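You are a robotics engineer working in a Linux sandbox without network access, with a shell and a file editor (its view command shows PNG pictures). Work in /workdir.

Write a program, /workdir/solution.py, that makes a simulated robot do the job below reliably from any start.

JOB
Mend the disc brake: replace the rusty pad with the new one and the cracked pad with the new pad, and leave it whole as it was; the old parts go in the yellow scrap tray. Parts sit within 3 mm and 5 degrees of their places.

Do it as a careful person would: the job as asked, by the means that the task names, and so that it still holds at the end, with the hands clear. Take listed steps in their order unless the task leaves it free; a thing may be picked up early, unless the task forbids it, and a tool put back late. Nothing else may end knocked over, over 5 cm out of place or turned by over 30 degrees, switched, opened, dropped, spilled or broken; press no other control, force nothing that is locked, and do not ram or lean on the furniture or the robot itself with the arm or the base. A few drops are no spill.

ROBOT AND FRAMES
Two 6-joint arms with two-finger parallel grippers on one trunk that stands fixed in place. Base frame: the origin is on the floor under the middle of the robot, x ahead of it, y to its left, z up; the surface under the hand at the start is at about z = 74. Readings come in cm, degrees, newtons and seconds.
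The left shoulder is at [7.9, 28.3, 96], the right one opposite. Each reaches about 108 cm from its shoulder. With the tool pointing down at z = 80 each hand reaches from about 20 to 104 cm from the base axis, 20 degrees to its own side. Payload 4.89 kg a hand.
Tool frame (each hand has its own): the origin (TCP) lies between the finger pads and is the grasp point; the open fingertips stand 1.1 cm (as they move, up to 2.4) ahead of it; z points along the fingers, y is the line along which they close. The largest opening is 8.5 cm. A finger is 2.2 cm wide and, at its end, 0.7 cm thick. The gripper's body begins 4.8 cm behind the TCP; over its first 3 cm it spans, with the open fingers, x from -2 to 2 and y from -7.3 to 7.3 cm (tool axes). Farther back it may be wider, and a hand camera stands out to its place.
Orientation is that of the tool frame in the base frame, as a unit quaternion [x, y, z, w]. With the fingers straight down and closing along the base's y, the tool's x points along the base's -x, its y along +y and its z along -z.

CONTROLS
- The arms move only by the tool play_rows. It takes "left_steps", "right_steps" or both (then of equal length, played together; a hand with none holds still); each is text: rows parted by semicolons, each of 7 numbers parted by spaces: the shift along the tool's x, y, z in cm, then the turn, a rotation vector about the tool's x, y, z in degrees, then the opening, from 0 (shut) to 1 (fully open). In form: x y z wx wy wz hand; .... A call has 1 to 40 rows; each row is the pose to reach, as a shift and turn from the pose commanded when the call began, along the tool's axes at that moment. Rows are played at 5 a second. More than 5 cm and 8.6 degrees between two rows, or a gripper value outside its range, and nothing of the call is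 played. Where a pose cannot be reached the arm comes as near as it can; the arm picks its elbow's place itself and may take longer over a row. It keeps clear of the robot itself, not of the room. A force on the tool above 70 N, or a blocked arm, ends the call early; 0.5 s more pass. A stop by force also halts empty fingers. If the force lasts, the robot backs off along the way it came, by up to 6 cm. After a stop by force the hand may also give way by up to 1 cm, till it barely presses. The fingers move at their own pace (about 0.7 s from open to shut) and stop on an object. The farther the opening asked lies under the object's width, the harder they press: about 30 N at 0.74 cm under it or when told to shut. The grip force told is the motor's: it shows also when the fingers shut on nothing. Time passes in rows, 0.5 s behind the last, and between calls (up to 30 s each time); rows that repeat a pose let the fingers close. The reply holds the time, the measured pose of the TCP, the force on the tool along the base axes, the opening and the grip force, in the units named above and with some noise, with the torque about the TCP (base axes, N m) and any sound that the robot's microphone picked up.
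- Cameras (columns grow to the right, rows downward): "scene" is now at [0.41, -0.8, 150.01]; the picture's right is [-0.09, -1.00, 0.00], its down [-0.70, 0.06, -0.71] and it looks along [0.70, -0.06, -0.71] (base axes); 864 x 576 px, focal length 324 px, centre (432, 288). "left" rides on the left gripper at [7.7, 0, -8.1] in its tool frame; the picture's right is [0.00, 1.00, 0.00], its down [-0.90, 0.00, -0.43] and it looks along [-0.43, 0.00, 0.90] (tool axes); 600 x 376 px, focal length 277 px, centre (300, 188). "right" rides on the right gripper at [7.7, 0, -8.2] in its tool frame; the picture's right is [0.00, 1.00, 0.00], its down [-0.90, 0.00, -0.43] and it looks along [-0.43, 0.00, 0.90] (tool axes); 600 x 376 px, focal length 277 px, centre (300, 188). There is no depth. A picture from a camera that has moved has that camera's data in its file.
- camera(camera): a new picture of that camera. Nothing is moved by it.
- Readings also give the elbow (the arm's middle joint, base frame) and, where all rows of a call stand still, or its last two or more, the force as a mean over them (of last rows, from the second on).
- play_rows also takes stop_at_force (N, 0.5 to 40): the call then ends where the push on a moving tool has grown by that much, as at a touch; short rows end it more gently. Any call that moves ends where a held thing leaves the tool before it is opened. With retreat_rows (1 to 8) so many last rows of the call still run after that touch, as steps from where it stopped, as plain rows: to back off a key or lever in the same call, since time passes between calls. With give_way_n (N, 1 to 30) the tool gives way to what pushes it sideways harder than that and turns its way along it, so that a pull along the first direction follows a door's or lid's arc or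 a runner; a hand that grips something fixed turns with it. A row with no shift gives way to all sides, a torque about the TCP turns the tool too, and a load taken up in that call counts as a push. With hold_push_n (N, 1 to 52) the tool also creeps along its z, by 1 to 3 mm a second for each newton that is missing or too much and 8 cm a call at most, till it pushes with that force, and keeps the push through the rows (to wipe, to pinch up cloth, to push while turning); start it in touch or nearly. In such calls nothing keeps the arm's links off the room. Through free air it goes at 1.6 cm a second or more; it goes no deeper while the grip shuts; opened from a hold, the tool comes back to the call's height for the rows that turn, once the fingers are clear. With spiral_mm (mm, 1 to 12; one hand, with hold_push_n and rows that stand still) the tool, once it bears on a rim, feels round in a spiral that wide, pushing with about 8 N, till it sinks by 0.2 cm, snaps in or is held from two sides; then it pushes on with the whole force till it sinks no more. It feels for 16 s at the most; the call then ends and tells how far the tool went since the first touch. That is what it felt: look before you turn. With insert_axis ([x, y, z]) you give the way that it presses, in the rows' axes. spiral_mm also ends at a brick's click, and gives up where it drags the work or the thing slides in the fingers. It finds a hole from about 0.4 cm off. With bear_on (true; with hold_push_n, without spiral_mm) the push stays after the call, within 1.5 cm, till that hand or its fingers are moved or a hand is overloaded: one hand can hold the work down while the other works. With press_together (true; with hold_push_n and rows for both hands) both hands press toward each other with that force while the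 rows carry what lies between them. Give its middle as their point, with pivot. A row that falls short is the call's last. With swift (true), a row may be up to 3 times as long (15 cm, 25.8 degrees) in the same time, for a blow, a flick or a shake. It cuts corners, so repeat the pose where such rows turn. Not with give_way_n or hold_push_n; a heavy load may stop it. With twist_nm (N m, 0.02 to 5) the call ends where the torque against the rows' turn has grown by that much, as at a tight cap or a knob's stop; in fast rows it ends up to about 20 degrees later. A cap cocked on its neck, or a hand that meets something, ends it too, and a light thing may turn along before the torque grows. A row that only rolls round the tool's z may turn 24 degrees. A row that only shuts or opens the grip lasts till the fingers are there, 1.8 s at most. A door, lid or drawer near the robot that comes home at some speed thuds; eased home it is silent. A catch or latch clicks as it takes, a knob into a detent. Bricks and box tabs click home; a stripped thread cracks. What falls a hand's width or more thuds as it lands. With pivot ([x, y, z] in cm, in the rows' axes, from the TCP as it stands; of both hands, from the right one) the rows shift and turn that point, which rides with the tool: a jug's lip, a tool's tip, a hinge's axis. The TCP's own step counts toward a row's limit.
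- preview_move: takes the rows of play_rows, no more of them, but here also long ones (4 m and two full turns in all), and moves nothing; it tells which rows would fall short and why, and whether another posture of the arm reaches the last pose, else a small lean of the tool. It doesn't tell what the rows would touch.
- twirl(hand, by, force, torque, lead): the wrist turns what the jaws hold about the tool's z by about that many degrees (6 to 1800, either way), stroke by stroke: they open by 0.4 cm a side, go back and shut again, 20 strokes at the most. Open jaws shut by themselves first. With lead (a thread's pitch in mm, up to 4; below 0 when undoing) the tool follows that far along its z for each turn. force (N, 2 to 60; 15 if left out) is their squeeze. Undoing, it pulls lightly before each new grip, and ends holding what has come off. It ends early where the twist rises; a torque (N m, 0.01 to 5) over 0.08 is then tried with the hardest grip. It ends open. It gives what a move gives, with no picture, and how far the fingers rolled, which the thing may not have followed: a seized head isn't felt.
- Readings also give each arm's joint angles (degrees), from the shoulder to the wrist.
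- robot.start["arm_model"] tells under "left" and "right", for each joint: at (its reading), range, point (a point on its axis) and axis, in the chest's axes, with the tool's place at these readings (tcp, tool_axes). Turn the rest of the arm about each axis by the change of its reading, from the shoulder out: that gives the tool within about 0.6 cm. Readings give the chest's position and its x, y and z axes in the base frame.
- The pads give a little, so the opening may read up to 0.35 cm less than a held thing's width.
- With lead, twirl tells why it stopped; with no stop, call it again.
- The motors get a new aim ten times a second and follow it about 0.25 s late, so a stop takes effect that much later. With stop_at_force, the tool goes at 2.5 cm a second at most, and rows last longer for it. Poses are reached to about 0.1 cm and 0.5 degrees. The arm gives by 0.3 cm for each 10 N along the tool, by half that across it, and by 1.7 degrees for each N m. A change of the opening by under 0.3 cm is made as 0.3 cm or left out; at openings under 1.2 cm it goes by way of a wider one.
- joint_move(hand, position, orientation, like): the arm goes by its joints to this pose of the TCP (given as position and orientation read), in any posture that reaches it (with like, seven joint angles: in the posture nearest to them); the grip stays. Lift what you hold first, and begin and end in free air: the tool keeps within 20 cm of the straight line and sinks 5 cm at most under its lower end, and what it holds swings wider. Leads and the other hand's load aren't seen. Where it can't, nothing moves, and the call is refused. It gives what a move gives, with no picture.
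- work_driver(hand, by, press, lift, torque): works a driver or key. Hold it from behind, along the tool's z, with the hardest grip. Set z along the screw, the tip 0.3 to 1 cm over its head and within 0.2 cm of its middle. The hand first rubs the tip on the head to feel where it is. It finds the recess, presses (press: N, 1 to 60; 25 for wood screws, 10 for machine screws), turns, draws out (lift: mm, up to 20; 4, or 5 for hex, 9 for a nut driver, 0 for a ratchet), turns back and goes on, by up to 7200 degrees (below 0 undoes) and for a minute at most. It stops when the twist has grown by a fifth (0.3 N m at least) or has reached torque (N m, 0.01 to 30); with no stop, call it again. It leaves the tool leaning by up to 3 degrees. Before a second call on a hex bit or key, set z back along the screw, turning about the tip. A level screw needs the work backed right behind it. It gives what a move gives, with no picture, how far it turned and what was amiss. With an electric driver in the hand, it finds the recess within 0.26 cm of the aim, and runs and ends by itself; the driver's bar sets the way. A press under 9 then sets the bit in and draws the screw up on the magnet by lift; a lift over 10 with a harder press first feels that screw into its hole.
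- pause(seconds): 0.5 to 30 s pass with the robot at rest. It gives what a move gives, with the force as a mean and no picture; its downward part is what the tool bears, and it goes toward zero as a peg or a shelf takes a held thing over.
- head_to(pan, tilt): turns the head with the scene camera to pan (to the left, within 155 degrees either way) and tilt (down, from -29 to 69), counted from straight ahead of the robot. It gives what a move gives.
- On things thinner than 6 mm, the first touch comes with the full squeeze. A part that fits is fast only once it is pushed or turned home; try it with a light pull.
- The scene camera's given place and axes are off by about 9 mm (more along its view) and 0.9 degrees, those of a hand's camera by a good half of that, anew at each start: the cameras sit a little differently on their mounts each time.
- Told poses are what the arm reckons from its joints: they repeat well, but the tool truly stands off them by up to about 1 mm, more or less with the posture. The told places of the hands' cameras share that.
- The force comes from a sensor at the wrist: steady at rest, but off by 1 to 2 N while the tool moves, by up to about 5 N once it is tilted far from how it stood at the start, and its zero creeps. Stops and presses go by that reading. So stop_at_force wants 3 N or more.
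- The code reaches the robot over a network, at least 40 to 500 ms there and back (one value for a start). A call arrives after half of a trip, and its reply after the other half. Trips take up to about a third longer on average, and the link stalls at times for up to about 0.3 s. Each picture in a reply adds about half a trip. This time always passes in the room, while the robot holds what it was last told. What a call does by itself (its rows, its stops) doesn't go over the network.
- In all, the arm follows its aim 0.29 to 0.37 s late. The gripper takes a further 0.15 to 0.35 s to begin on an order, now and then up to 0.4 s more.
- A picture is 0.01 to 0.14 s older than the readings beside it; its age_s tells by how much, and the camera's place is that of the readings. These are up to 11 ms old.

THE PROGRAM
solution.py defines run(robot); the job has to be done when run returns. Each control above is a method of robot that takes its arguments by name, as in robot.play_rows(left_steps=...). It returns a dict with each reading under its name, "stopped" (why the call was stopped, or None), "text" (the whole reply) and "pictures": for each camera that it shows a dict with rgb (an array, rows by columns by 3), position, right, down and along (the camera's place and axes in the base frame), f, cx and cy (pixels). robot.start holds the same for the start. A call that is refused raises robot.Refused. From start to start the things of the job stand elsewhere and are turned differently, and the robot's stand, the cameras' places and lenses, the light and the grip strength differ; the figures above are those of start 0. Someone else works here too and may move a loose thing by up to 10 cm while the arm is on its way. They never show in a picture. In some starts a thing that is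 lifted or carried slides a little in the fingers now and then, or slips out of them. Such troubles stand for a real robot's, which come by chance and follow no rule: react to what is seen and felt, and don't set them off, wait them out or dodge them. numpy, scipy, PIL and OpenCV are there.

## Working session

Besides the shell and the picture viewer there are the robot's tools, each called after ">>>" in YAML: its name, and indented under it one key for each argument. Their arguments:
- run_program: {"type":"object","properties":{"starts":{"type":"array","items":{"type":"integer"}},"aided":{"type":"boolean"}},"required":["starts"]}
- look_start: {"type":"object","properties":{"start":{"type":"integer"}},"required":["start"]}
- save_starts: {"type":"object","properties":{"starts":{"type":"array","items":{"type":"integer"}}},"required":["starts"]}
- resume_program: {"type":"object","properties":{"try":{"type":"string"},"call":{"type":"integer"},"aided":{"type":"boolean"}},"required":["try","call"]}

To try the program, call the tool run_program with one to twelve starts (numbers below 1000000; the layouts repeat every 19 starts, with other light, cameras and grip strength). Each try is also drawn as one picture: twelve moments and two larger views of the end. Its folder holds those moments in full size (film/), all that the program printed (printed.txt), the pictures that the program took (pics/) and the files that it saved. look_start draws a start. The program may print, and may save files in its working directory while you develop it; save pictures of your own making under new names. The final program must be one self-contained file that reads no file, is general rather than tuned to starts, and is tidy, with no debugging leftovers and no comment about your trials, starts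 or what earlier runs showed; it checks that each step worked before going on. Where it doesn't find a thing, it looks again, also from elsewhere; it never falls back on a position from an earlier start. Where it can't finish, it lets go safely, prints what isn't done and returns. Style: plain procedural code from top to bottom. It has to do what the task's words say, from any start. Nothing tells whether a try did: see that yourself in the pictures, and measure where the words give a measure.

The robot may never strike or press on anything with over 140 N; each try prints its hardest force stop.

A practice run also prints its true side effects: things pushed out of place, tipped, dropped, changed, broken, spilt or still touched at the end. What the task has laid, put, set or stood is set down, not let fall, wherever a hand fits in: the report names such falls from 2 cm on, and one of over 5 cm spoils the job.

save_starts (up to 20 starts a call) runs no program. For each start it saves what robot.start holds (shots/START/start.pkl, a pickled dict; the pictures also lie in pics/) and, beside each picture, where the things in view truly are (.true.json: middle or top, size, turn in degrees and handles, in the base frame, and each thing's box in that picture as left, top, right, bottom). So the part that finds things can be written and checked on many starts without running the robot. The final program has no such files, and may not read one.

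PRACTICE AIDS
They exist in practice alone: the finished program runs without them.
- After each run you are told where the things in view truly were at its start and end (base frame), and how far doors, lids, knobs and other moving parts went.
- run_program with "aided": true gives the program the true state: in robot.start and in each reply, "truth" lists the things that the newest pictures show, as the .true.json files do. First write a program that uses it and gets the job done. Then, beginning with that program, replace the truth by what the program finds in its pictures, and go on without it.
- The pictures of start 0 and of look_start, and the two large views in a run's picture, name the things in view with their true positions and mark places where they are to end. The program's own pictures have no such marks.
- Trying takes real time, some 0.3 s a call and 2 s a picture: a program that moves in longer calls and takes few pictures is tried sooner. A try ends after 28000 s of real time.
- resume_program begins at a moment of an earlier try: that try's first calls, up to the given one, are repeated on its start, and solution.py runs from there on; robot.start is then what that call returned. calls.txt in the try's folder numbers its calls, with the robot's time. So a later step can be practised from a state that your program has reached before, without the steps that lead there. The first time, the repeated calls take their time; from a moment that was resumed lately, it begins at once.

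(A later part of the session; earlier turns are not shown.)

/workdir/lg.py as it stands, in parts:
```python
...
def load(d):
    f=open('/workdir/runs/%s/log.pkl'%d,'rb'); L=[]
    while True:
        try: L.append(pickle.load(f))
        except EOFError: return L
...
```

>>> run_program:
  starts: [400,401,402,403,404,405,406,407,408,409,410,411]
  aided: false

```text
start 400: the program ran to its end; ended at 1128 s after 458 calls; force stops 0; side effects: none; picture: runs/038_start400/film.png
truly, at the start (base frame, cm): red brake caliper middle [83.8, 12.2, 78.6], turned 111.0 degrees; new pad middle [81.5, 30.4, 78.9], turned 90.0 degrees; new pad middle [81.5, 24.6, 78.9], turned -90.0 degrees; pad spring middle [83.8, 12.2, 83.4], turned -69.0 degrees; pad pin middle [82.2, 10.8, 82.4], turned -69.0 degrees; pad pin middle [86.0, 12.2, 82.4], turned -69.0 degrees; rusty pad middle [83.3, 13.5, 81.1], turned 111.0 degrees; cracked pad middle [84.3, 10.9, 81.1], turned -69.0 degrees; yellow scrap tray top [85.4, -6.9, 74.4], turned -92.0 degrees; yellow scrap tray middle [85.4, -6.9, 75.5], turned -92.0 degrees; dowel pin middle [69.0, -42.0, 75.9], turned -90.0 degrees
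truly, at the end (base frame, cm): red brake caliper middle [84.1, 12.3, 78.6], turned 112.0 degrees; new pad middle [83.6, 13.6, 81.1], turned 110.0 degrees; new pad middle [84.6, 11.0, 81.1], turned -69.0 degrees; pad spring middle [84.1, 12.2, 83.4], turned -70.0 degrees; pad pin middle [82.5, 10.7, 82.4], turned 21.0 degrees; pad pin middle [86.2, 12.3, 82.4], turned 22.0 degrees; rusty pad middle [86.1, -10.3, 75.1], turned -1.0 degrees; cracked pad middle [86.1, -3.6, 75.1], turned 179.0 degrees; yellow scrap tray top [85.4, -6.9, 74.4], turned -92.0 degrees; idler spindle middle [69.0, -50.5, 76.2], turned -90.0 degrees; dowel pin middle [69.0, -42.0, 75.9], turned -90.0 degrees; drive gear middle [74.0, -50.5, 78.2], turned -90.0 degrees
the brake is mended

start 401: the program ran to its end; ended at 1131 s after 455 calls; force stops 0; side effects: none; picture: runs/038_start401/film.png
truly, at the start (base frame, cm): red brake caliper middle [83.8, 13.0, 78.6], turned 69.0 degrees; new pad middle [86.5, 30.4, 78.9], turned 90.0 degrees; new pad middle [86.5, 24.6, 78.9], turned -90.0 degrees; pad spring middle [83.8, 13.0, 83.4], turned -111.0 degrees; pad pin middle [81.7, 13.0, 82.4], turned -111.0 degrees; pad pin middle [85.4, 11.5, 82.4], turned -111.0 degrees; rusty pad middle [84.3, 14.3, 81.1], turned 69.0 degrees; cracked pad middle [83.3, 11.7, 81.1], turned -111.0 degrees; yellow scrap tray top [89.5, -20.6, 74.4], turned -59.0 degrees; dowel pin middle [74.0, -42.0, 75.9], turned -90.0 degrees; yellow scrap tray middle [89.5, -20.6, 75.5], turned -59.0 degrees; relief plunger middle [79.0, -42.0, 75.6], turned -90.0 degrees
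truly, at the end (base frame, cm): red brake caliper middle [84.0, 13.0, 78.6], turned 66.0 degrees; new pad middle [84.5, 14.3, 81.1], turned 69.0 degrees; new pad middle [83.5, 11.8, 81.1], turned -111.0 degrees; pad spring middle [84.1, 13.0, 83.4], turned -111.0 degrees; pad pin middle [81.9, 13.0, 82.4], turned -20.0 degrees; pad pin middle [85.6, 11.6, 82.4], turned -20.0 degrees; rusty pad middle [86.9, -23.8, 75.1], turned 121.0 degrees; cracked pad middle [93.3, -19.2, 75.1], turned -59.0 degrees; yellow scrap tray top [89.2, -20.1, 74.4], turned -61.0 degrees; idler spindle middle [74.0, -50.5, 76.2], turned -90.0 degrees; drive gear middle [79.0, -50.5, 78.2], turned -90.0 degrees
put the first old pad in the tray: the old pad slipped out of the fingers
the brake is mended

start 402: the program ran to its end; ended at 1051 s after 430 calls; force stops 0; side effects: none; picture: runs/038_start402/film.png
truly, at the start (base frame, cm): red brake caliper middle [77.1, -4.9, 78.6], turned 94.0 degrees; new pad middle [81.5, 15.4, 78.9], turned 90.0 degrees; new pad middle [81.5, 9.6, 78.9], turned -90.0 degrees; pad spring middle [77.1, -4.9, 83.4], turned -86.0 degrees; pad pin middle [75.2, -5.8, 82.4], turned -86.0 degrees; pad pin middle [79.2, -5.5, 82.4], turned -86.0 degrees; rusty pad middle [77.0, -3.5, 81.1], turned 94.0 degrees; cracked pad middle [77.2, -6.3, 81.1], turned -86.0 degrees; yellow scrap tray top [75.4, -35.5, 74.4], turned -84.0 degrees; yellow scrap tray middle [75.4, -35.5, 75.5], turned -84.0 degrees; dowel pin middle [69.0, -57.0, 75.9], turned -90.0 degrees; relief plunger middle [74.0, -57.0, 75.6], turned -90.0 degrees; dowel pin middle [69.0, -61.0, 75.9], turned -90.0 degrees; relief spring middle [74.0, -61.0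, 75.8], turned -90.0 degrees; drive gear middle [74.0, -65.5, 78.2], turned -90.0 degrees; idler spindle middle [69.0, -65.5, 76.2], turned -90.0 degrees
truly, at the end (base frame, cm): red brake caliper middle [77.3, -4.9, 78.6], turned 96.0 degrees; new pad middle [77.3, -3.6, 81.1], turned 94.0 degrees; new pad middle [77.4, -6.3, 81.1], turned -86.0 degrees; pad spring middle [77.4, -4.9, 83.4], turned -86.0 degrees; pad pin middle [75.4, -5.8, 82.4], turned 5.0 degrees; pad pin middle [79.4, -5.5, 82.4], turned -178.0 degrees; rusty pad middle [71.6, -36.0, 75.1], turned 96.0 degrees; cracked pad middle [79.3, -35.2, 75.1], turned 96.0 degrees; yellow scrap tray top [75.4, -35.5, 74.4], turned -84.0 degrees; dowel pin middle [69.0, -57.0, 75.9], turned -90.0 degrees; dowel pin middle [69.0, -61.0, 75.9], turned -90.0 degrees; relief plunger middle [74.0, -57.0, 75.6], turned -90.0 degrees; idler spindle middle [69.0, -65.5, 76.2], turned -90.0 degrees; relief spring middle [74.0, -61.0, 75.8], turned -90.0 degrees; yellow scrap tray middle [75.4, -35.5, 75.5], turned -84.0 degrees; drive gear middle [74.0, -65.5, 78.2], turned -90.0 degrees
the brake is mended

start 403: the program ran to its end; ended at 1266 s after 480 calls; force stops 0; side effects: none; picture: runs/038_start403/film.png
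truly, at the start (base frame, cm): red brake caliper middle [82.6, 3.1, 78.6], turned 96.0 degrees; new pad middle [81.5, 25.4, 78.9], turned 90.0 degrees; new pad middle [81.5, 19.6, 78.9], turned -90.0 degrees; pad spring middle [82.6, 3.1, 83.4], turned -84.0 degrees; pad pin middle [80.6, 2.1, 82.4], turned -84.0 degrees; rusty pad middle [82.4, 4.5, 81.1], turned 96.0 degrees; cracked pad middle [82.7, 1.7, 81.1], turned -84.0 degrees; yellow scrap tray top [70.6, -19.9, 74.4], turned -90.0 degrees; yellow scrap tray middle [70.6, -19.9, 75.5], turned -90.0 degrees; dowel pin middle [69.0, -47.0, 75.9], turned -90.0 degrees; relief plunger middle [74.0, -47.0, 75.6], turned -90.0 degrees; dowel pin middle [69.0, -51.0, 75.9], turned -90.0 degrees; relief spring middle [74.0, -51.0, 75.8], turned -90.0 degrees
truly, at the end (base frame, cm): red brake caliper middle [82.8, 3.1, 78.6], turned 97.0 degrees; new pad middle [82.7, 4.5, 81.1], turned 96.0 degrees; new pad middle [83.0, 1.8, 81.1], turned -84.0 degrees; pad spring middle [82.9, 3.1, 83.4], turned -84.0 degrees; pad pin middle [80.9, 2.1, 82.4], turned 9.0 degrees; pad pin middle [84.9, 2.6, 82.4], turned 7.0 degrees; rusty pad middle [66.8, -20.6, 75.1], turned 91.0 degrees; cracked pad middle [74.5, -20.9, 75.1], turned 89.0 degrees; yellow scrap tray top [70.6, -19.9, 74.4], turned -90.0 degrees; idler spindle middle [69.0, -55.5, 76.2], turned -90.0 degrees; drive gear middle [74.0, -55.5, 78.2], turned -90.0 degrees; relief plunger middle [74.0, -47.0, 75.6], turned -90.0 degrees
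the brake is mended

start 404: the program ran to its end; ended at 1213 s after 431 calls; force stops 0; side effects: none; picture: runs/038_start404/film.png
truly, at the start (base frame, cm): red brake caliper middle [83.4, -0.9, 78.6], turned 112.0 degrees; new pad middle [81.5, 20.4, 78.9], turned 90.0 degrees; new pad middle [81.5, 14.6, 78.9], turned -90.0 degrees; pad spring middle [83.4, -0.9, 83.4], turned -68.0 degrees; pad pin middle [81.8, -2.4, 82.4], turned -68.0 degrees; rusty pad middle [82.9, 0.4, 81.1], turned 112.0 degrees; cracked pad middle [83.9, -2.2, 81.1], turned -68.0 degrees; yellow scrap tray top [73.0, -28.1, 74.4], turned -89.0 degrees; yellow scrap tray middle [73.0, -28.1, 75.5], turned -89.0 degrees; dowel pin middle [69.0, -52.0, 75.9], turned -90.0 degrees; relief plunger middle [74.0, -52.0, 75.6], turned -90.0 degrees; dowel pin middle [69.0, -56.0, 75.9], turned -90.0 degrees; relief spring middle [74.0, -56.0, 75.8], turned -90.0 degrees; idler spindle middle [69.0, -60.5, 76.2], turned -90.0 degrees; drive gear middle [74.0, -60.5, 78.2], turned -90.0 degrees
truly, at the end (base frame, cm): red brake caliper middle [83.6, -0.9, 78.6], turned 114.0 degrees; new pad middle [83.1, 0.4, 81.1], turned 112.0 degrees; new pad middle [84.2, -2.1, 81.1], turned -68.0 degrees; pad spring middle [83.7, -0.9, 83.4], turned -69.0 degrees; pad pin middle [82.1, -2.3, 82.4], turned 23.0 degrees; pad pin middle [85.8, -0.8, 82.4], turned 25.0 degrees; rusty pad middle [69.3, -28.4, 75.1], turned -86.0 degrees; cracked pad middle [77.1, -28.7, 75.1], turned 94.0 degrees; yellow scrap tray top [73.0, -28.1, 74.4], turned -89.0 degrees; dowel pin middle [69.0, -52.0, 75.9], turned -90.0 degrees; dowel pin middle [69.0, -56.0, 75.9], turned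 -90.0 degrees; idler spindle middle [69.0, -60.5, 76.2], turned -90.0 degrees; relief plunger middle [74.0, -52.0, 75.6], turned -90.0 degrees; relief spring middle [74.0, -56.0, 75.8], turned -90.0 degrees; drive gear middle [74.0, -60.5, 78.2], turned -90.0 degrees; yellow scrap tray middle [73.0, -28.1, 75.5], turned -89.0 degrees
the brake is mended

start 405: the program ran to its end; ended at 1084 s after 436 calls; force stops 0; side effects: none; picture: runs/038_start405/film.png
truly, at the start (base frame, cm): red brake caliper middle [84.4, 11.5, 78.6], turned 71.0 degrees; new pad middle [86.5, 30.4, 78.9], turned 90.0 degrees; new pad middle [86.5, 24.6, 78.9], turned -90.0 degrees; pad spring middle [84.4, 11.5, 83.4], turned -109.0 degrees; pad pin middle [82.3, 11.4, 82.4], turned -109.0 degrees; pad pin middle [86.0, 10.2, 82.4], turned -109.0 degrees; rusty pad middle [84.9, 12.8, 81.1], turned 71.0 degrees; cracked pad middle [84.0, 10.2, 81.1], turned -109.0 degrees; yellow scrap tray top [86.2, -21.8, 74.4], turned -94.0 degrees; yellow scrap tray middle [86.2, -21.8, 75.5], turned -94.0 degrees; dowel pin middle [74.0, -42.0, 75.9], turned -90.0 degrees; relief plunger middle [79.0, -42.0, 75.6], turned -90.0 degrees; dowel pin middle [74.0, -46.0, 75.9], turned -90.0 degrees; relief spring middle [79.0, -46.0, 75.8], turned -90.0 degrees; idler spindle middle [74.0, -50.5, 76.2], turned -90.0 degrees; drive gear middle [79.0, -50.5, 78.2], turned -90.0 degrees
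truly, at the end (base frame, cm): red brake caliper middle [84.7, 11.6, 78.6], turned 73.0 degrees; new pad middle [85.2, 12.9, 81.1], turned 71.0 degrees; new pad middle [84.3, 10.2, 81.1], turned -109.0 degrees; pad spring middle [84.7, 11.5, 83.4], turned -108.0 degrees; pad pin middle [82.6, 11.5, 82.4], turned -7.0 degrees; pad pin middle [86.4, 10.2, 82.4], turned 150.0 degrees; rusty pad middle [82.4, -21.9, 75.1], turned 123.0 degrees; cracked pad middle [90.2, -21.8, 75.1], turned -70.0 degrees; yellow scrap tray top [86.2, -21.8, 74.4], turned -94.0 degrees; idler spindle middle [74.0, -50.5, 76.2], turned -90.0 degrees; drive gear middle [79.0, -50.5, 78.2], turned -90.0 degrees; relief plunger middle [79.0, -42.0, 75.6], turned -90.0 degrees
the brake is mended

start 406: the program ran to its end; ended at 1183 s after 439 calls; force stops 0; side effects: none; picture: runs/038_start406/film.png
truly, at the start (base frame, cm): red brake caliper middle [85.5, 15.6, 78.6], turned 83.0 degrees; new pad middle [81.5, 35.4, 78.9], turned 90.0 degrees; new pad middle [81.5, 29.6, 78.9], turned -90.0 degrees; pad spring middle [85.5, 15.6, 83.4], turned -97.0 degrees; pad pin middle [83.5, 15.0, 82.4], turned -97.0 degrees; pad pin middle [87.4, 14.6, 82.4], turned -97.0 degrees; rusty pad middle [85.7, 17.0, 81.1], turned 83.0 degrees; cracked pad middle [85.4, 14.2, 81.1], turned -97.0 degrees; yellow scrap tray top [84.6, -10.0, 74.4], turned -71.0 degrees; dowel pin middle [69.0, -37.0, 75.9], turned -90.0 degrees; relief plunger middle [74.0, -37.0, 75.6], turned -90.0 degrees; dowel pin middle [69.0, -41.0, 75.9], turned -90.0 degrees; yellow scrap tray middle [84.6, -10.0, 75.5], turned -71.0 degrees; relief spring middle [74.0, -41.0, 75.8], turned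 -90.0 degrees; idler spindle middle [69.0, -45.5, 76.2], turned -90.0 degrees
truly, at the end (base frame, cm): red brake caliper middle [85.8, 15.7, 78.6], turned 83.0 degrees; new pad middle [86.0, 17.0, 81.1], turned 83.0 degrees; new pad middle [85.6, 14.3, 81.1], turned -97.0 degrees; pad spring middle [85.8, 15.7, 83.4], turned -97.0 degrees; pad pin middle [83.7, 15.1, 82.4], turned -5.0 degrees; pad pin middle [87.7, 14.7, 82.4], turned 172.0 degrees; rusty pad middle [81.2, -11.6, 75.1], turned 111.0 degrees; cracked pad middle [88.6, -9.1, 75.1], turned 111.0 degrees; yellow scrap tray top [84.6, -10.0, 74.4], turned -71.0 degrees; idler spindle middle [69.0, -45.5, 76.2], turned -90.0 degrees; dowel pin middle [69.0, -41.0, 75.9], turned -90.0 degrees; dowel pin middle [69.0, -37.0, 75.9], turned -90.0 degrees; drive gear middle [74.0, -45.5, 78.2], turned -90.0 degrees; relief spring middle [74.0, -41.0, 75.8], turned -90.0 degrees; relief plunger middle [74.0, -37.0, 75.6], turned -90.0 degrees
the brake is mended

start 407: the program ran to its end; ended at 1332 s after 450 calls; force stops 0; side effects: none; picture: runs/038_start407/film.png
truly, at the start (base frame, cm): red brake caliper middle [83.5, -9.7, 78.6], turned 53.0 degrees; new pad middle [81.5, 15.4, 78.9], turned 90.0 degrees; new pad middle [81.5, 9.6, 78.9], turned -90.0 degrees; pad spring middle [83.5, -9.7, 83.4], turned -127.0 degrees; pad pin middle [81.4, -9.1, 82.4], turned -127.0 degrees; pad pin middle [84.6, -11.5, 82.4], turned -127.0 degrees; rusty pad middle [84.3, -8.6, 81.1], turned 53.0 degrees; cracked pad middle [82.7, -10.8, 81.1], turned -127.0 degrees; yellow scrap tray top [85.2, -35.4, 74.4], turned -99.0 degrees; dowel pin middle [69.0, -57.0,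 75.9], turned -90.0 degrees; relief plunger middle [74.0, -57.0, 75.6], turned -90.0 degrees; dowel pin middle [69.0, -61.0, 75.9], turned -90.0 degrees; yellow scrap tray middle [85.2, -35.4, 75.5], turned -99.0 degrees; relief spring middle [74.0, -61.0, 75.8], turned -90.0 degrees; idler spindle middle [69.0, -65.5, 76.2], turned -90.0 degrees
truly, at the end (base frame, cm): red brake caliper middle [83.8, -9.6, 78.6], turned 52.0 degrees; new pad middle [84.7, -8.5, 81.1], turned 53.0 degrees; new pad middle [82.9, -10.7, 81.1], turned -127.0 degrees; pad spring middle [83.8, -9.7, 83.4], turned -127.0 degrees; pad pin middle [81.7, -9.0, 82.4], turned 142.0 degrees; pad pin middle [84.9, -11.4, 82.4], turned 142.0 degrees; rusty pad middle [81.3, -35.2, 75.1], turned 77.0 degrees; cracked pad middle [89.0, -35.7, 75.1], turned -100.0 degrees; yellow scrap tray top [85.2, -35.4, 74.4], turned -99.0 degrees; dowel pin middle [69.0, -57.0, 75.9], turned -90.0 degrees; dowel pin middle [69.0, -61.0, 75.9], turned -90.0 degrees; relief plunger middle [74.0, -57.0, 75.6], turned -90.0 degrees; idler spindle middle [69.0, -65.5, 76.2], turned -90.0 degrees; relief spring middle [74.0, -61.0, 75.8], turned -90.0 degrees; drive gear middle [74.0, -65.5, 78.2], turned -90.0 degrees
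fit the second new pad: the new pad slipped out of the fingers
the brake is mended

start 408: the program ran to its end; ended at 1096 s after 426 calls; force stops 0; side effects: none; picture: runs/038_start408/film.png
truly, at the start (base frame, cm): red brake caliper middle [85.7, 13.9, 78.6], turned 47.0 degrees; new pad middle [86.5, 35.4, 78.9], turned 90.0 degrees; new pad middle [86.5, 29.6, 78.9], turned -90.0 degrees; pad spring middle [85.7, 13.9, 83.4], turned -133.0 degrees; pad pin middle [83.7, 14.7, 82.4], turned -133.0 degrees; pad pin middle [86.6, 12.0, 82.4], turned -133.0 degrees; rusty pad middle [86.6, 14.9, 81.1], turned 47.0 degrees; cracked pad middle [84.7, 12.9, 81.1], turned -133.0 degrees; yellow scrap tray top [80.3, -16.5, 74.4], turned -76.0 degrees; yellow scrap tray middle [80.3, -16.5, 75.5], turned -76.0 degrees; dowel pin middle [74.0, -37.0, 75.9], turned -90.0 degrees; relief plunger middle [79.0, -37.0, 75.6], turned -90.0 degrees; dowel pin middle [74.0, -41.0, 75.9], turned -90.0 degrees; relief spring middle [79.0, -41.0, 75.8], turned -90.0 degrees; idler spindle middle [74.0, -45.5, 76.2], turned -90.0 degrees
truly, at the end (base frame, cm): red brake caliper middle [85.9, 14.0, 78.6], turned 47.0 degrees; new pad middle [86.8, 15.0, 81.1], turned 47.0 degrees; new pad middle [84.9, 13.0, 81.1], turned -133.0 degrees; pad spring middle [85.9, 14.0, 83.4], turned -133.0 degrees; pad pin middle [83.9, 14.8, 82.4], turned 136.0 degrees; pad pin middle [86.8, 12.1, 82.4], turned 135.0 degrees; rusty pad middle [76.6, -17.8, 75.1], turned 105.0 degrees; cracked pad middle [84.3, -16.0, 75.1], turned -75.0 degrees; yellow scrap tray top [80.3, -16.5, 74.4], turned -76.0 degrees; idler spindle middle [74.0, -45.5, 76.2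], turned -90.0 degrees; dowel pin middle [74.0, -37.0, 75.9], turned -90.0 degrees; drive gear middle [79.0, -45.5, 78.2], turned -90.0 degrees; relief spring middle [79.0, -41.0, 75.8], turned -90.0 degrees; relief plunger middle [79.0, -37.0, 75.6], turned -90.0 degrees
the brake is mended

start 409: the program ran to its end; ended at 1124 s after 440 calls; force stops 0; side effects: none; picture: runs/038_start409/film.png
truly, at the start (base frame, cm): red brake caliper middle [78.7, 11.4, 78.6], turned 84.0 degrees; new pad middle [81.5, 30.4, 78.9], turned 90.0 degrees; new pad middle [81.5, 24.6, 78.9], turned -90.0 degrees; pad spring middle [78.7, 11.4, 83.4], turned -96.0 degrees; pad pin middle [76.7, 10.8, 82.4], turned -96.0 degrees; pad pin middle [80.7, 10.4, 82.4], turned -96.0 degrees; rusty pad middle [78.9, 12.7, 81.1], turned 84.0 degrees; cracked pad middle [78.6, 10.0, 81.1], turned -96.0 degrees; yellow scrap tray top [84.2, -24.4, 74.4], turned -105.0 degrees; yellow scrap tray middle [84.2, -24.4, 75.5], turned -105.0 degrees; dowel pin middle [69.0, -42.0, 75.9], turned -90.0 degrees; relief plunger middle [74.0, -42.0, 75.6], turned -90.0 degrees; dowel pin middle [69.0, -46.0, 75.9], turned -90.0 degrees; relief spring middle [74.0, -46.0, 75.8], turned -90.0 degrees; idler spindle middle [69.0, -50.5, 76.2], turned -90.0 degrees; drive gear middle [74.0, -50.5, 78.2], turned -90.0 degrees
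truly, at the end (base frame, cm): red brake caliper middle [79.0, 11.4, 78.6], turned 82.0 degrees; new pad middle [79.1, 12.8, 81.1], turned 84.0 degrees; new pad middle [78.8, 10.0, 81.1], turned -96.0 degrees; pad spring middle [79.0, 11.4, 83.4], turned -96.0 degrees; pad pin middle [76.9, 10.9, 82.4], turned 173.0 degrees; pad pin middle [80.9, 10.5, 82.4], turned -5.0 degrees; rusty pad middle [87.9, -25.2, 75.1], turned -104.0 degrees; cracked pad middle [80.6, -23.0, 75.1], turned 76.0 degrees; yellow scrap tray top [84.2, -24.4, 74.4], turned -105.0 degrees; idler spindle middle [69.0, -50.5, 76.2], turned -90.0 degrees; drive gear middle [74.0, -50.5, 78.2], turned -90.0 degrees
the brake is mended

start 410: the program ran to its end; ended at 1063 s after 443 calls; force stops 0; side effects: none; picture: runs/038_start410/film.png
truly, at the start (base frame, cm): red brake caliper middle [85.0, 5.3, 78.6], turned 105.0 degrees; new pad middle [81.5, 25.4, 78.9], turned 90.0 degrees; new pad middle [81.5, 19.6, 78.9], turned -90.0 degrees; pad spring middle [85.0, 5.3, 83.4], turned -75.0 degrees; pad pin middle [83.3, 4.0, 82.4], turned -75.0 degrees; pad pin middle [87.2, 5.1, 82.4], turned -75.0 degrees; rusty pad middle [84.7, 6.7, 81.1], turned 105.0 degrees; cracked pad middle [85.4, 4.0, 81.1], turned -75.0 degrees; yellow scrap tray top [82.2, -22.4, 74.4], turned -80.0 degrees; dowel pin middle [69.0, -47.0, 75.9], turned -90.0 degrees; relief plunger middle [74.0, -47.0, 75.6], turned -90.0 degrees; dowel pin middle [69.0, -51.0, 75.9], turned -90.0 degrees; relief spring middle [74.0, -51.0, 75.8], turned -90.0 degrees; yellow scrap tray middle [82.2, -22.4, 75.5], turned -80.0 degrees; drive gear middle [74.0, -55.5, 78.2], turned -90.0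 degrees; idler spindle middle [69.0, -55.5, 76.2], turned -90.0 degrees
truly, at the end (base frame, cm): red brake caliper middle [85.2, 5.3, 78.6], turned 104.0 degrees; new pad middle [84.8, 6.7, 81.1], turned 105.0 degrees; new pad middle [85.6, 4.0, 81.1], turned -75.0 degrees; pad spring middle [85.3, 5.4, 83.4], turned -75.0 degrees; pad pin middle [83.5, 4.1, 82.4], turned -168.0 degrees; pad pin middle [87.3, 5.1, 82.4], turned -166.0 degrees; rusty pad middle [78.4, -22.9, 75.1], turned -81.0 degrees; cracked pad middle [86.0, -22.1, 75.1], turned 99.0 degrees; yellow scrap tray top [82.2, -22.4, 74.4], turned -80.0 degrees; idler spindle middle [69.0, -55.5, 76.2], turned -90.0 degrees; drive gear middle [74.0, -55.5, 78.2], turned -90.0 degrees
the brake is mended

start 411: the program ran to its end; ended at 1068 s after 433 calls; force stops 0; side effects: none; picture: runs/038_start411/film.png
truly, at the start (base frame, cm): red brake caliper middle [83.6, -1.9, 78.6], turned 86.0 degrees; new pad middle [81.5, 15.4, 78.9], turned 90.0 degrees; new pad middle [81.5, 9.6, 78.9], turned -90.0 degrees; pad spring middle [83.6, -1.9, 83.4], turned -94.0 degrees; pad pin middle [81.6, -2.6, 82.4], turned -94.0 degrees; pad pin middle [85.6, -2.9, 82.4], turned -94.0 degrees; cracked pad middle [83.5, -3.3, 81.1], turned -94.0 degrees; yellow scrap tray top [84.4, -32.9, 74.4], turned -114.0 degrees
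truly, at the end (base frame, cm): red brake caliper middle [83.8, -1.9, 78.6], turned 88.0 degrees; new pad middle [84.0, -0.5, 81.1], turned 86.0 degrees; new pad middle [83.7, -3.3, 81.1], turned -94.0 degrees; pad spring middle [83.9, -2.0, 83.4], turned -94.0 degrees; pad pin middle [81.8, -2.6, 82.4], turned 176.0 degrees; pad pin middle [85.8, -2.8, 82.4], turned 175.0 degrees; rusty pad middle [88.1, -34.4, 75.1], turned -113.0 degrees; cracked pad middle [81.0, -31.0, 75.1], turned 67.0 degrees; yellow scrap tray top [84.4, -32.9, 74.4], turned -114.0 degrees; dowel pin middle [69.0, -57.0, 75.9], turned -90.0 degrees; dowel pin middle [69.0, -61.0, 75.9], turned -90.0 degrees; relief plunger middle [74.0, -57.0, 75.6], turned -90.0 degrees; idler spindle middle [69.0, -65.5, 76.2], turned -90.0 degrees; relief spring middle [74.0, -61.0, 75.8], turned -90.0 degrees; drive gear middle [74.0, -65.5, 78.2], turned -90.0 degrees
the brake is mended
```

View /workdir/runs/038_start401/film.png

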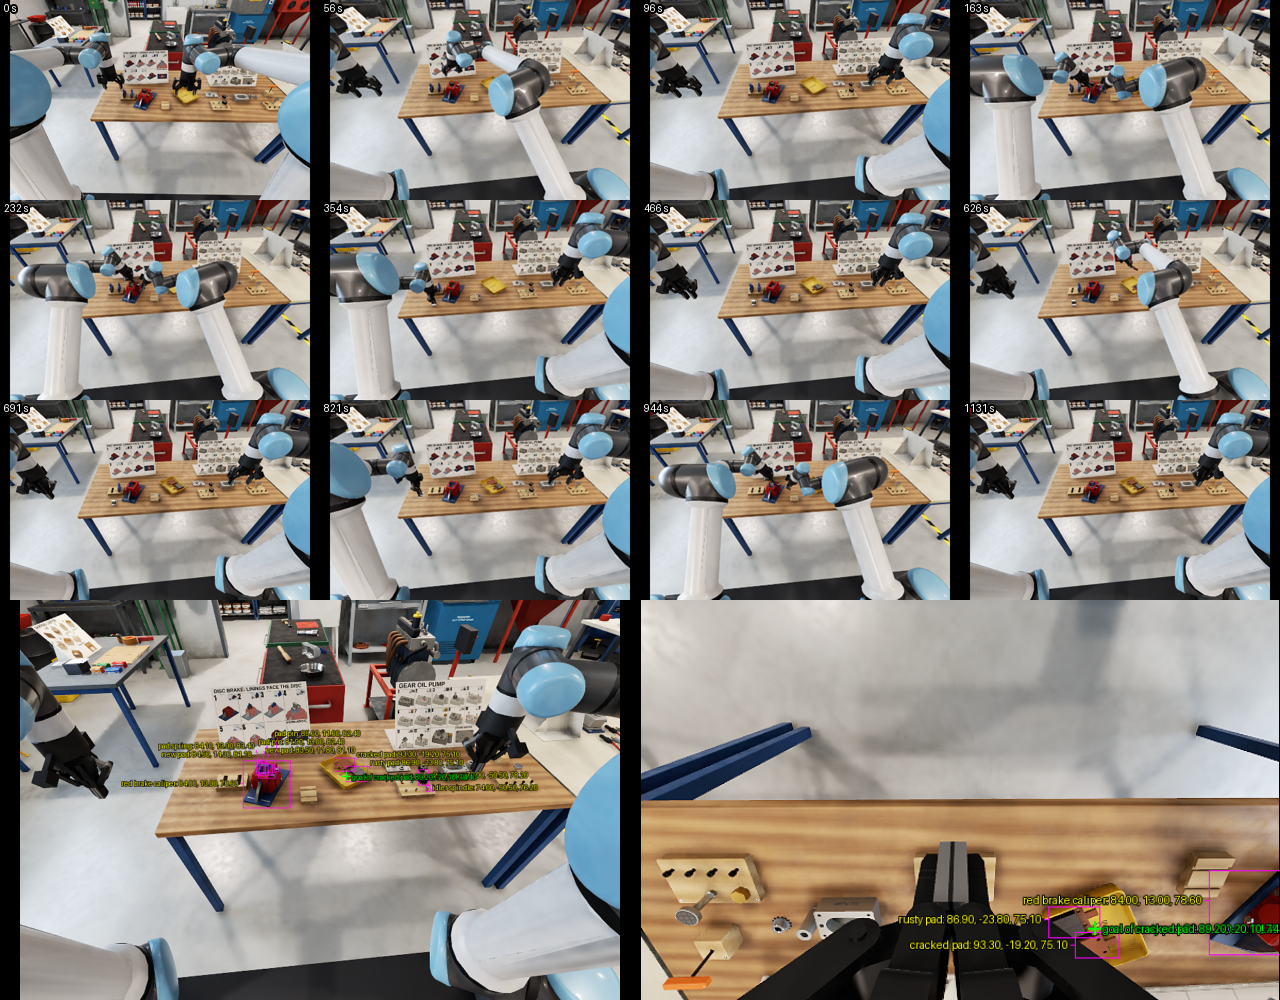

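```bash
cd /workdir && ls runs/038_start401 runs/038_start401/film; grep -l "MOVED" runs/*/printed.txt; grep -h "MOVED" runs/*/printed.txt | head -20
```

```text
runs/038_start401:
calls.txt
film
film.png
pics
printed.txt
solution.py

runs/038_start401/film:
00_0s.png
01_56s.png
02_96s.png
03_163s.png
04_232s.png
05_354s.png
06_466s.png
07_626s.png
08_691s.png
09_821s.png
10_944s.png
11_1131s.png
runs/027_start69/printed.txt
runs/028_start77/printed.txt
runs/028_start87/printed.txt
runs/028_start99/printed.txt
#267 MOVED red brake caliper [83.1 -1.9 78.6] [82.3, -4.2, 78.6]
#333 MOVED red brake caliper [83.8 12.2 78.6] [83.6, 13.0, 78.6]
#292 MOVED red brake caliper [85.1  5.3 78.6] [84.7, 6.9, 78.6]
#134 MOVED yellow scrap tray [ 70.6 -19.9  75.5] [70.7, -19.0, 75.5]
```

```bash
cd /workdir && ls runs/038_start400/pics | grep png | tail -14; python - <<'E'
import numpy as np
# caliper, pad(rusty seat), pad(cracked seat), spring, pin, pin : start | end
D={400:([83.8,12.2,83.3,13.5,84.3,10.9,83.8,12.2,82.2,10.8,86.0,12.2],[84.1,12.3,83.6,13.6,84.6,11.0,84.1,12.2,82.5,10.7,86.2,12.3]),
401:([83.8,13.0,84.3,14.3,83.3,11.7,83.8,13.0,81.7,13.0,85.4,11.5],[84.0,13.0,84.5,14.3,83.5,11.8,84.1,13.0,81.9,13.0,85.6,11.6]),
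402:([77.1,-4.9,77.0,-3.5,77.2,-6.3,77.1,-4.9,75.2,-5.8,79.2,-5.5],[77.3,-4.9,77.3,-3.6,77.4,-6.3,77.4,-4.9,75.4,-5.8,79.4,-5.5]),
403:([82.6,3.1,82.4,4.5,82.7,1.7,82.6,3.1,80.6,2.1,84.6,2.5],[82.8,3.1,82.7,4.5,83.0,1.8,82.9,3.1,80.9,2.1,84.9,2.6]),
404:([83.4,-0.9,82.9,0.4,83.9,-2.2,83.4,-0.9,81.8,-2.4,np.nan,np.nan],[83.6,-0.9,83.1,0.4,84.2,-2.1,83.7,-0.9,82.1,-2.3,85.8,-0.8]),
405:([84.4,11.5,84.9,12.8,84.0,10.2,84.4,11.5,82.3,11.4,86.0,10.2],[84.7,11.6,85.2,12.9,84.3,10.2,84.7,11.5,82.6,11.5,86.4,10.2]),
406:([85.5,15.6,85.7,17.0,85.4,14.2,85.5,15.6,83.5,15.0,87.4,14.6],[85.8,15.7,86.0,17.0,85.6,14.3,85.8,15.7,83.7,15.1,87.7,14.7]),
407:([83.5,-9.7,84.3,-8.6,82.7,-10.8,83.5,-9.7,81.4,-9.1,84.6,-11.5],[83.8,-9.6,84.7,-8.5,82.9,-10.7,83.8,-9.7,81.7,-9.0,84.9,-11.4]),
408:([85.7,13.9,86.6,14.9,84.7,12.9,85.7,13.9,83.7,14.7,86.6,12.0],[85.9,14.0,86.8,15.0,84.9,13.0,85.9,14.0,83.9,14.8,86.8,12.1]),
409:([78.7,11.4,78.9,12.7,78.6,10.0,78.7,11.4,76.7,10.8,80.7,10.4],[79.0,11.4,79.1,12.8,78.8,10.0,79.0,11.4,76.9,10.9,80.9,10.5]),
410:([85.0,5.3,84.7,6.7,85.4,4.0,85.0,5.3,83.3,4.0,87.2,5.1],[85.2,5.3,84.8,6.7,85.6,4.0,85.3,5.4,83.5,4.1,87.3,5.1]),
411:([83.6,-1.9,np.nan,np.nan,83.5,-3.3,83.6,-1.9,81.6,-2.6,85.6,-2.9],[83.8,-1.9,84.0,-0.5,83.7,-3.3,83.9,-2.0,81.8,-2.6,85.8,-2.8])}
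for k,(a,b) in D.items():
    d=(np.array(b)-a).reshape(-1,2); print(k,'caliper moved %.1f mm'%(10*np.linalg.norm(d[0])),'parts off their seats (mm)',(10*np.linalg.norm(d[1:]-d[0],axis=1)).round(1))
E
python - <<'E'
import json,glob
f=sorted(glob.glob('/workdir/shots/0/pics/*scene*.true.json'))[0]
t=json.load(open(f)); t=t.get('things',t) if isinstance(t,dict) else t
for x in t:
    if 'pad pin' in x['name']: print(x)
E
```

```text
311_left.png
319_left.png
345_left.png
353_scene.png
357_left.png
365_left.png
386_left.png
395_scene.png
397_left.png
405_right.png
412_right.png
453_left.png
461_right.png
469_right.png
400 caliper moved 3.2 mm parts off their seats (mm) [0. 0. 1. 2. 1.]
401 caliper moved 2.0 mm parts off their seats (mm) [0. 1. 1. 0. 1.]
402 caliper moved 2.0 mm parts off their seats (mm) [1.4 0.  1.  0.  0. ]
403 caliper moved 2.0 mm parts off their seats (mm) [1.  1.4 1.  1.  1.4]
404 caliper moved 2.0 mm parts off their seats (mm) [0.  1.4 1.  1.4 nan]
405 caliper moved 3.2 mm parts off their seats (mm) [0.  1.  1.  0.  1.4]
406 caliper moved 3.2 mm parts off their seats (mm) [1. 1. 0. 1. 0.]
407 caliper moved 3.2 mm parts off their seats (mm) [1. 1. 1. 0. 0.]
408 caliper moved 2.2 mm parts off their seats (mm) [0. 0. 0. 0. 0.]
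409 caliper moved 3.0 mm parts off their seats (mm) [1.4 1.  0.  1.4 1.4]
410 caliper moved 2.0 mm parts off their seats (mm) [1.  0.  1.4 1.  1. ]
411 caliper moved 2.0 mm parts off their seats (mm) [nan 0.  1.4 0.  1. ]
{'name': 'pad pin', 'centre': [77.2, 13.5, 82.4], 'size': [1.2, 1.2, 8.7], 'yaw': -96.0, 'tilt': 90, 'foot_top_z': [81.8, 83.0], 'box': [353, 269, 375, 273]}
{'name': 'pad pin', 'centre': [81.1, 13.1, 82.4], 'size': [1.2, 1.2, 8.7], 'yaw': -96.0, 'tilt': 90, 'foot_top_z': [81.8, 83.0]}
```

```bash
cd /workdir && ls runs/038_start400/pics | grep png | tr '\n' ' '; python - <<'E'
import cv2,numpy as np
a=[cv2.imread('/workdir/runs/038_start400/pics/%s.png'%n) for n in ('405_right','453_left','461_right','469_right')]
cv2.imwrite('/workdir/v/end400.png',np.vstack([np.hstack(a[:2]),np.hstack(a[2:])]))
E
```

```text
000_left.png 000_right.png 000_scene.png 005_scene.png 008_left.png 010_left.png 012_left.png 015_left.png 017_left.png 020_left.png 022_left.png 025_left.png 029_right.png 031_right.png 033_right.png 036_right.png 038_right.png 042_right.png 045_right.png 048_right.png 050_right.png 054_scene.png 058_left.png 068_right.png 102_right.png 114_left.png 122_right.png 154_right.png 167_scene.png 170_left.png 188_scene.png 191_left.png 200_left.png 214_scene.png 217_right.png 219_right.png 223_right.png 226_scene.png 229_left.png 237_left.png 263_left.png 271_scene.png 275_left.png 284_left.png 298_scene.png 300_right.png 302_right.png 305_right.png 308_scene.png 311_left.png 319_left.png 345_left.png 353_scene.png 357_left.png 365_left.png 386_left.png 395_scene.png 397_left.png 405_right.png 412_right.png 453_left.png 461_right.png 469_right.png 
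```

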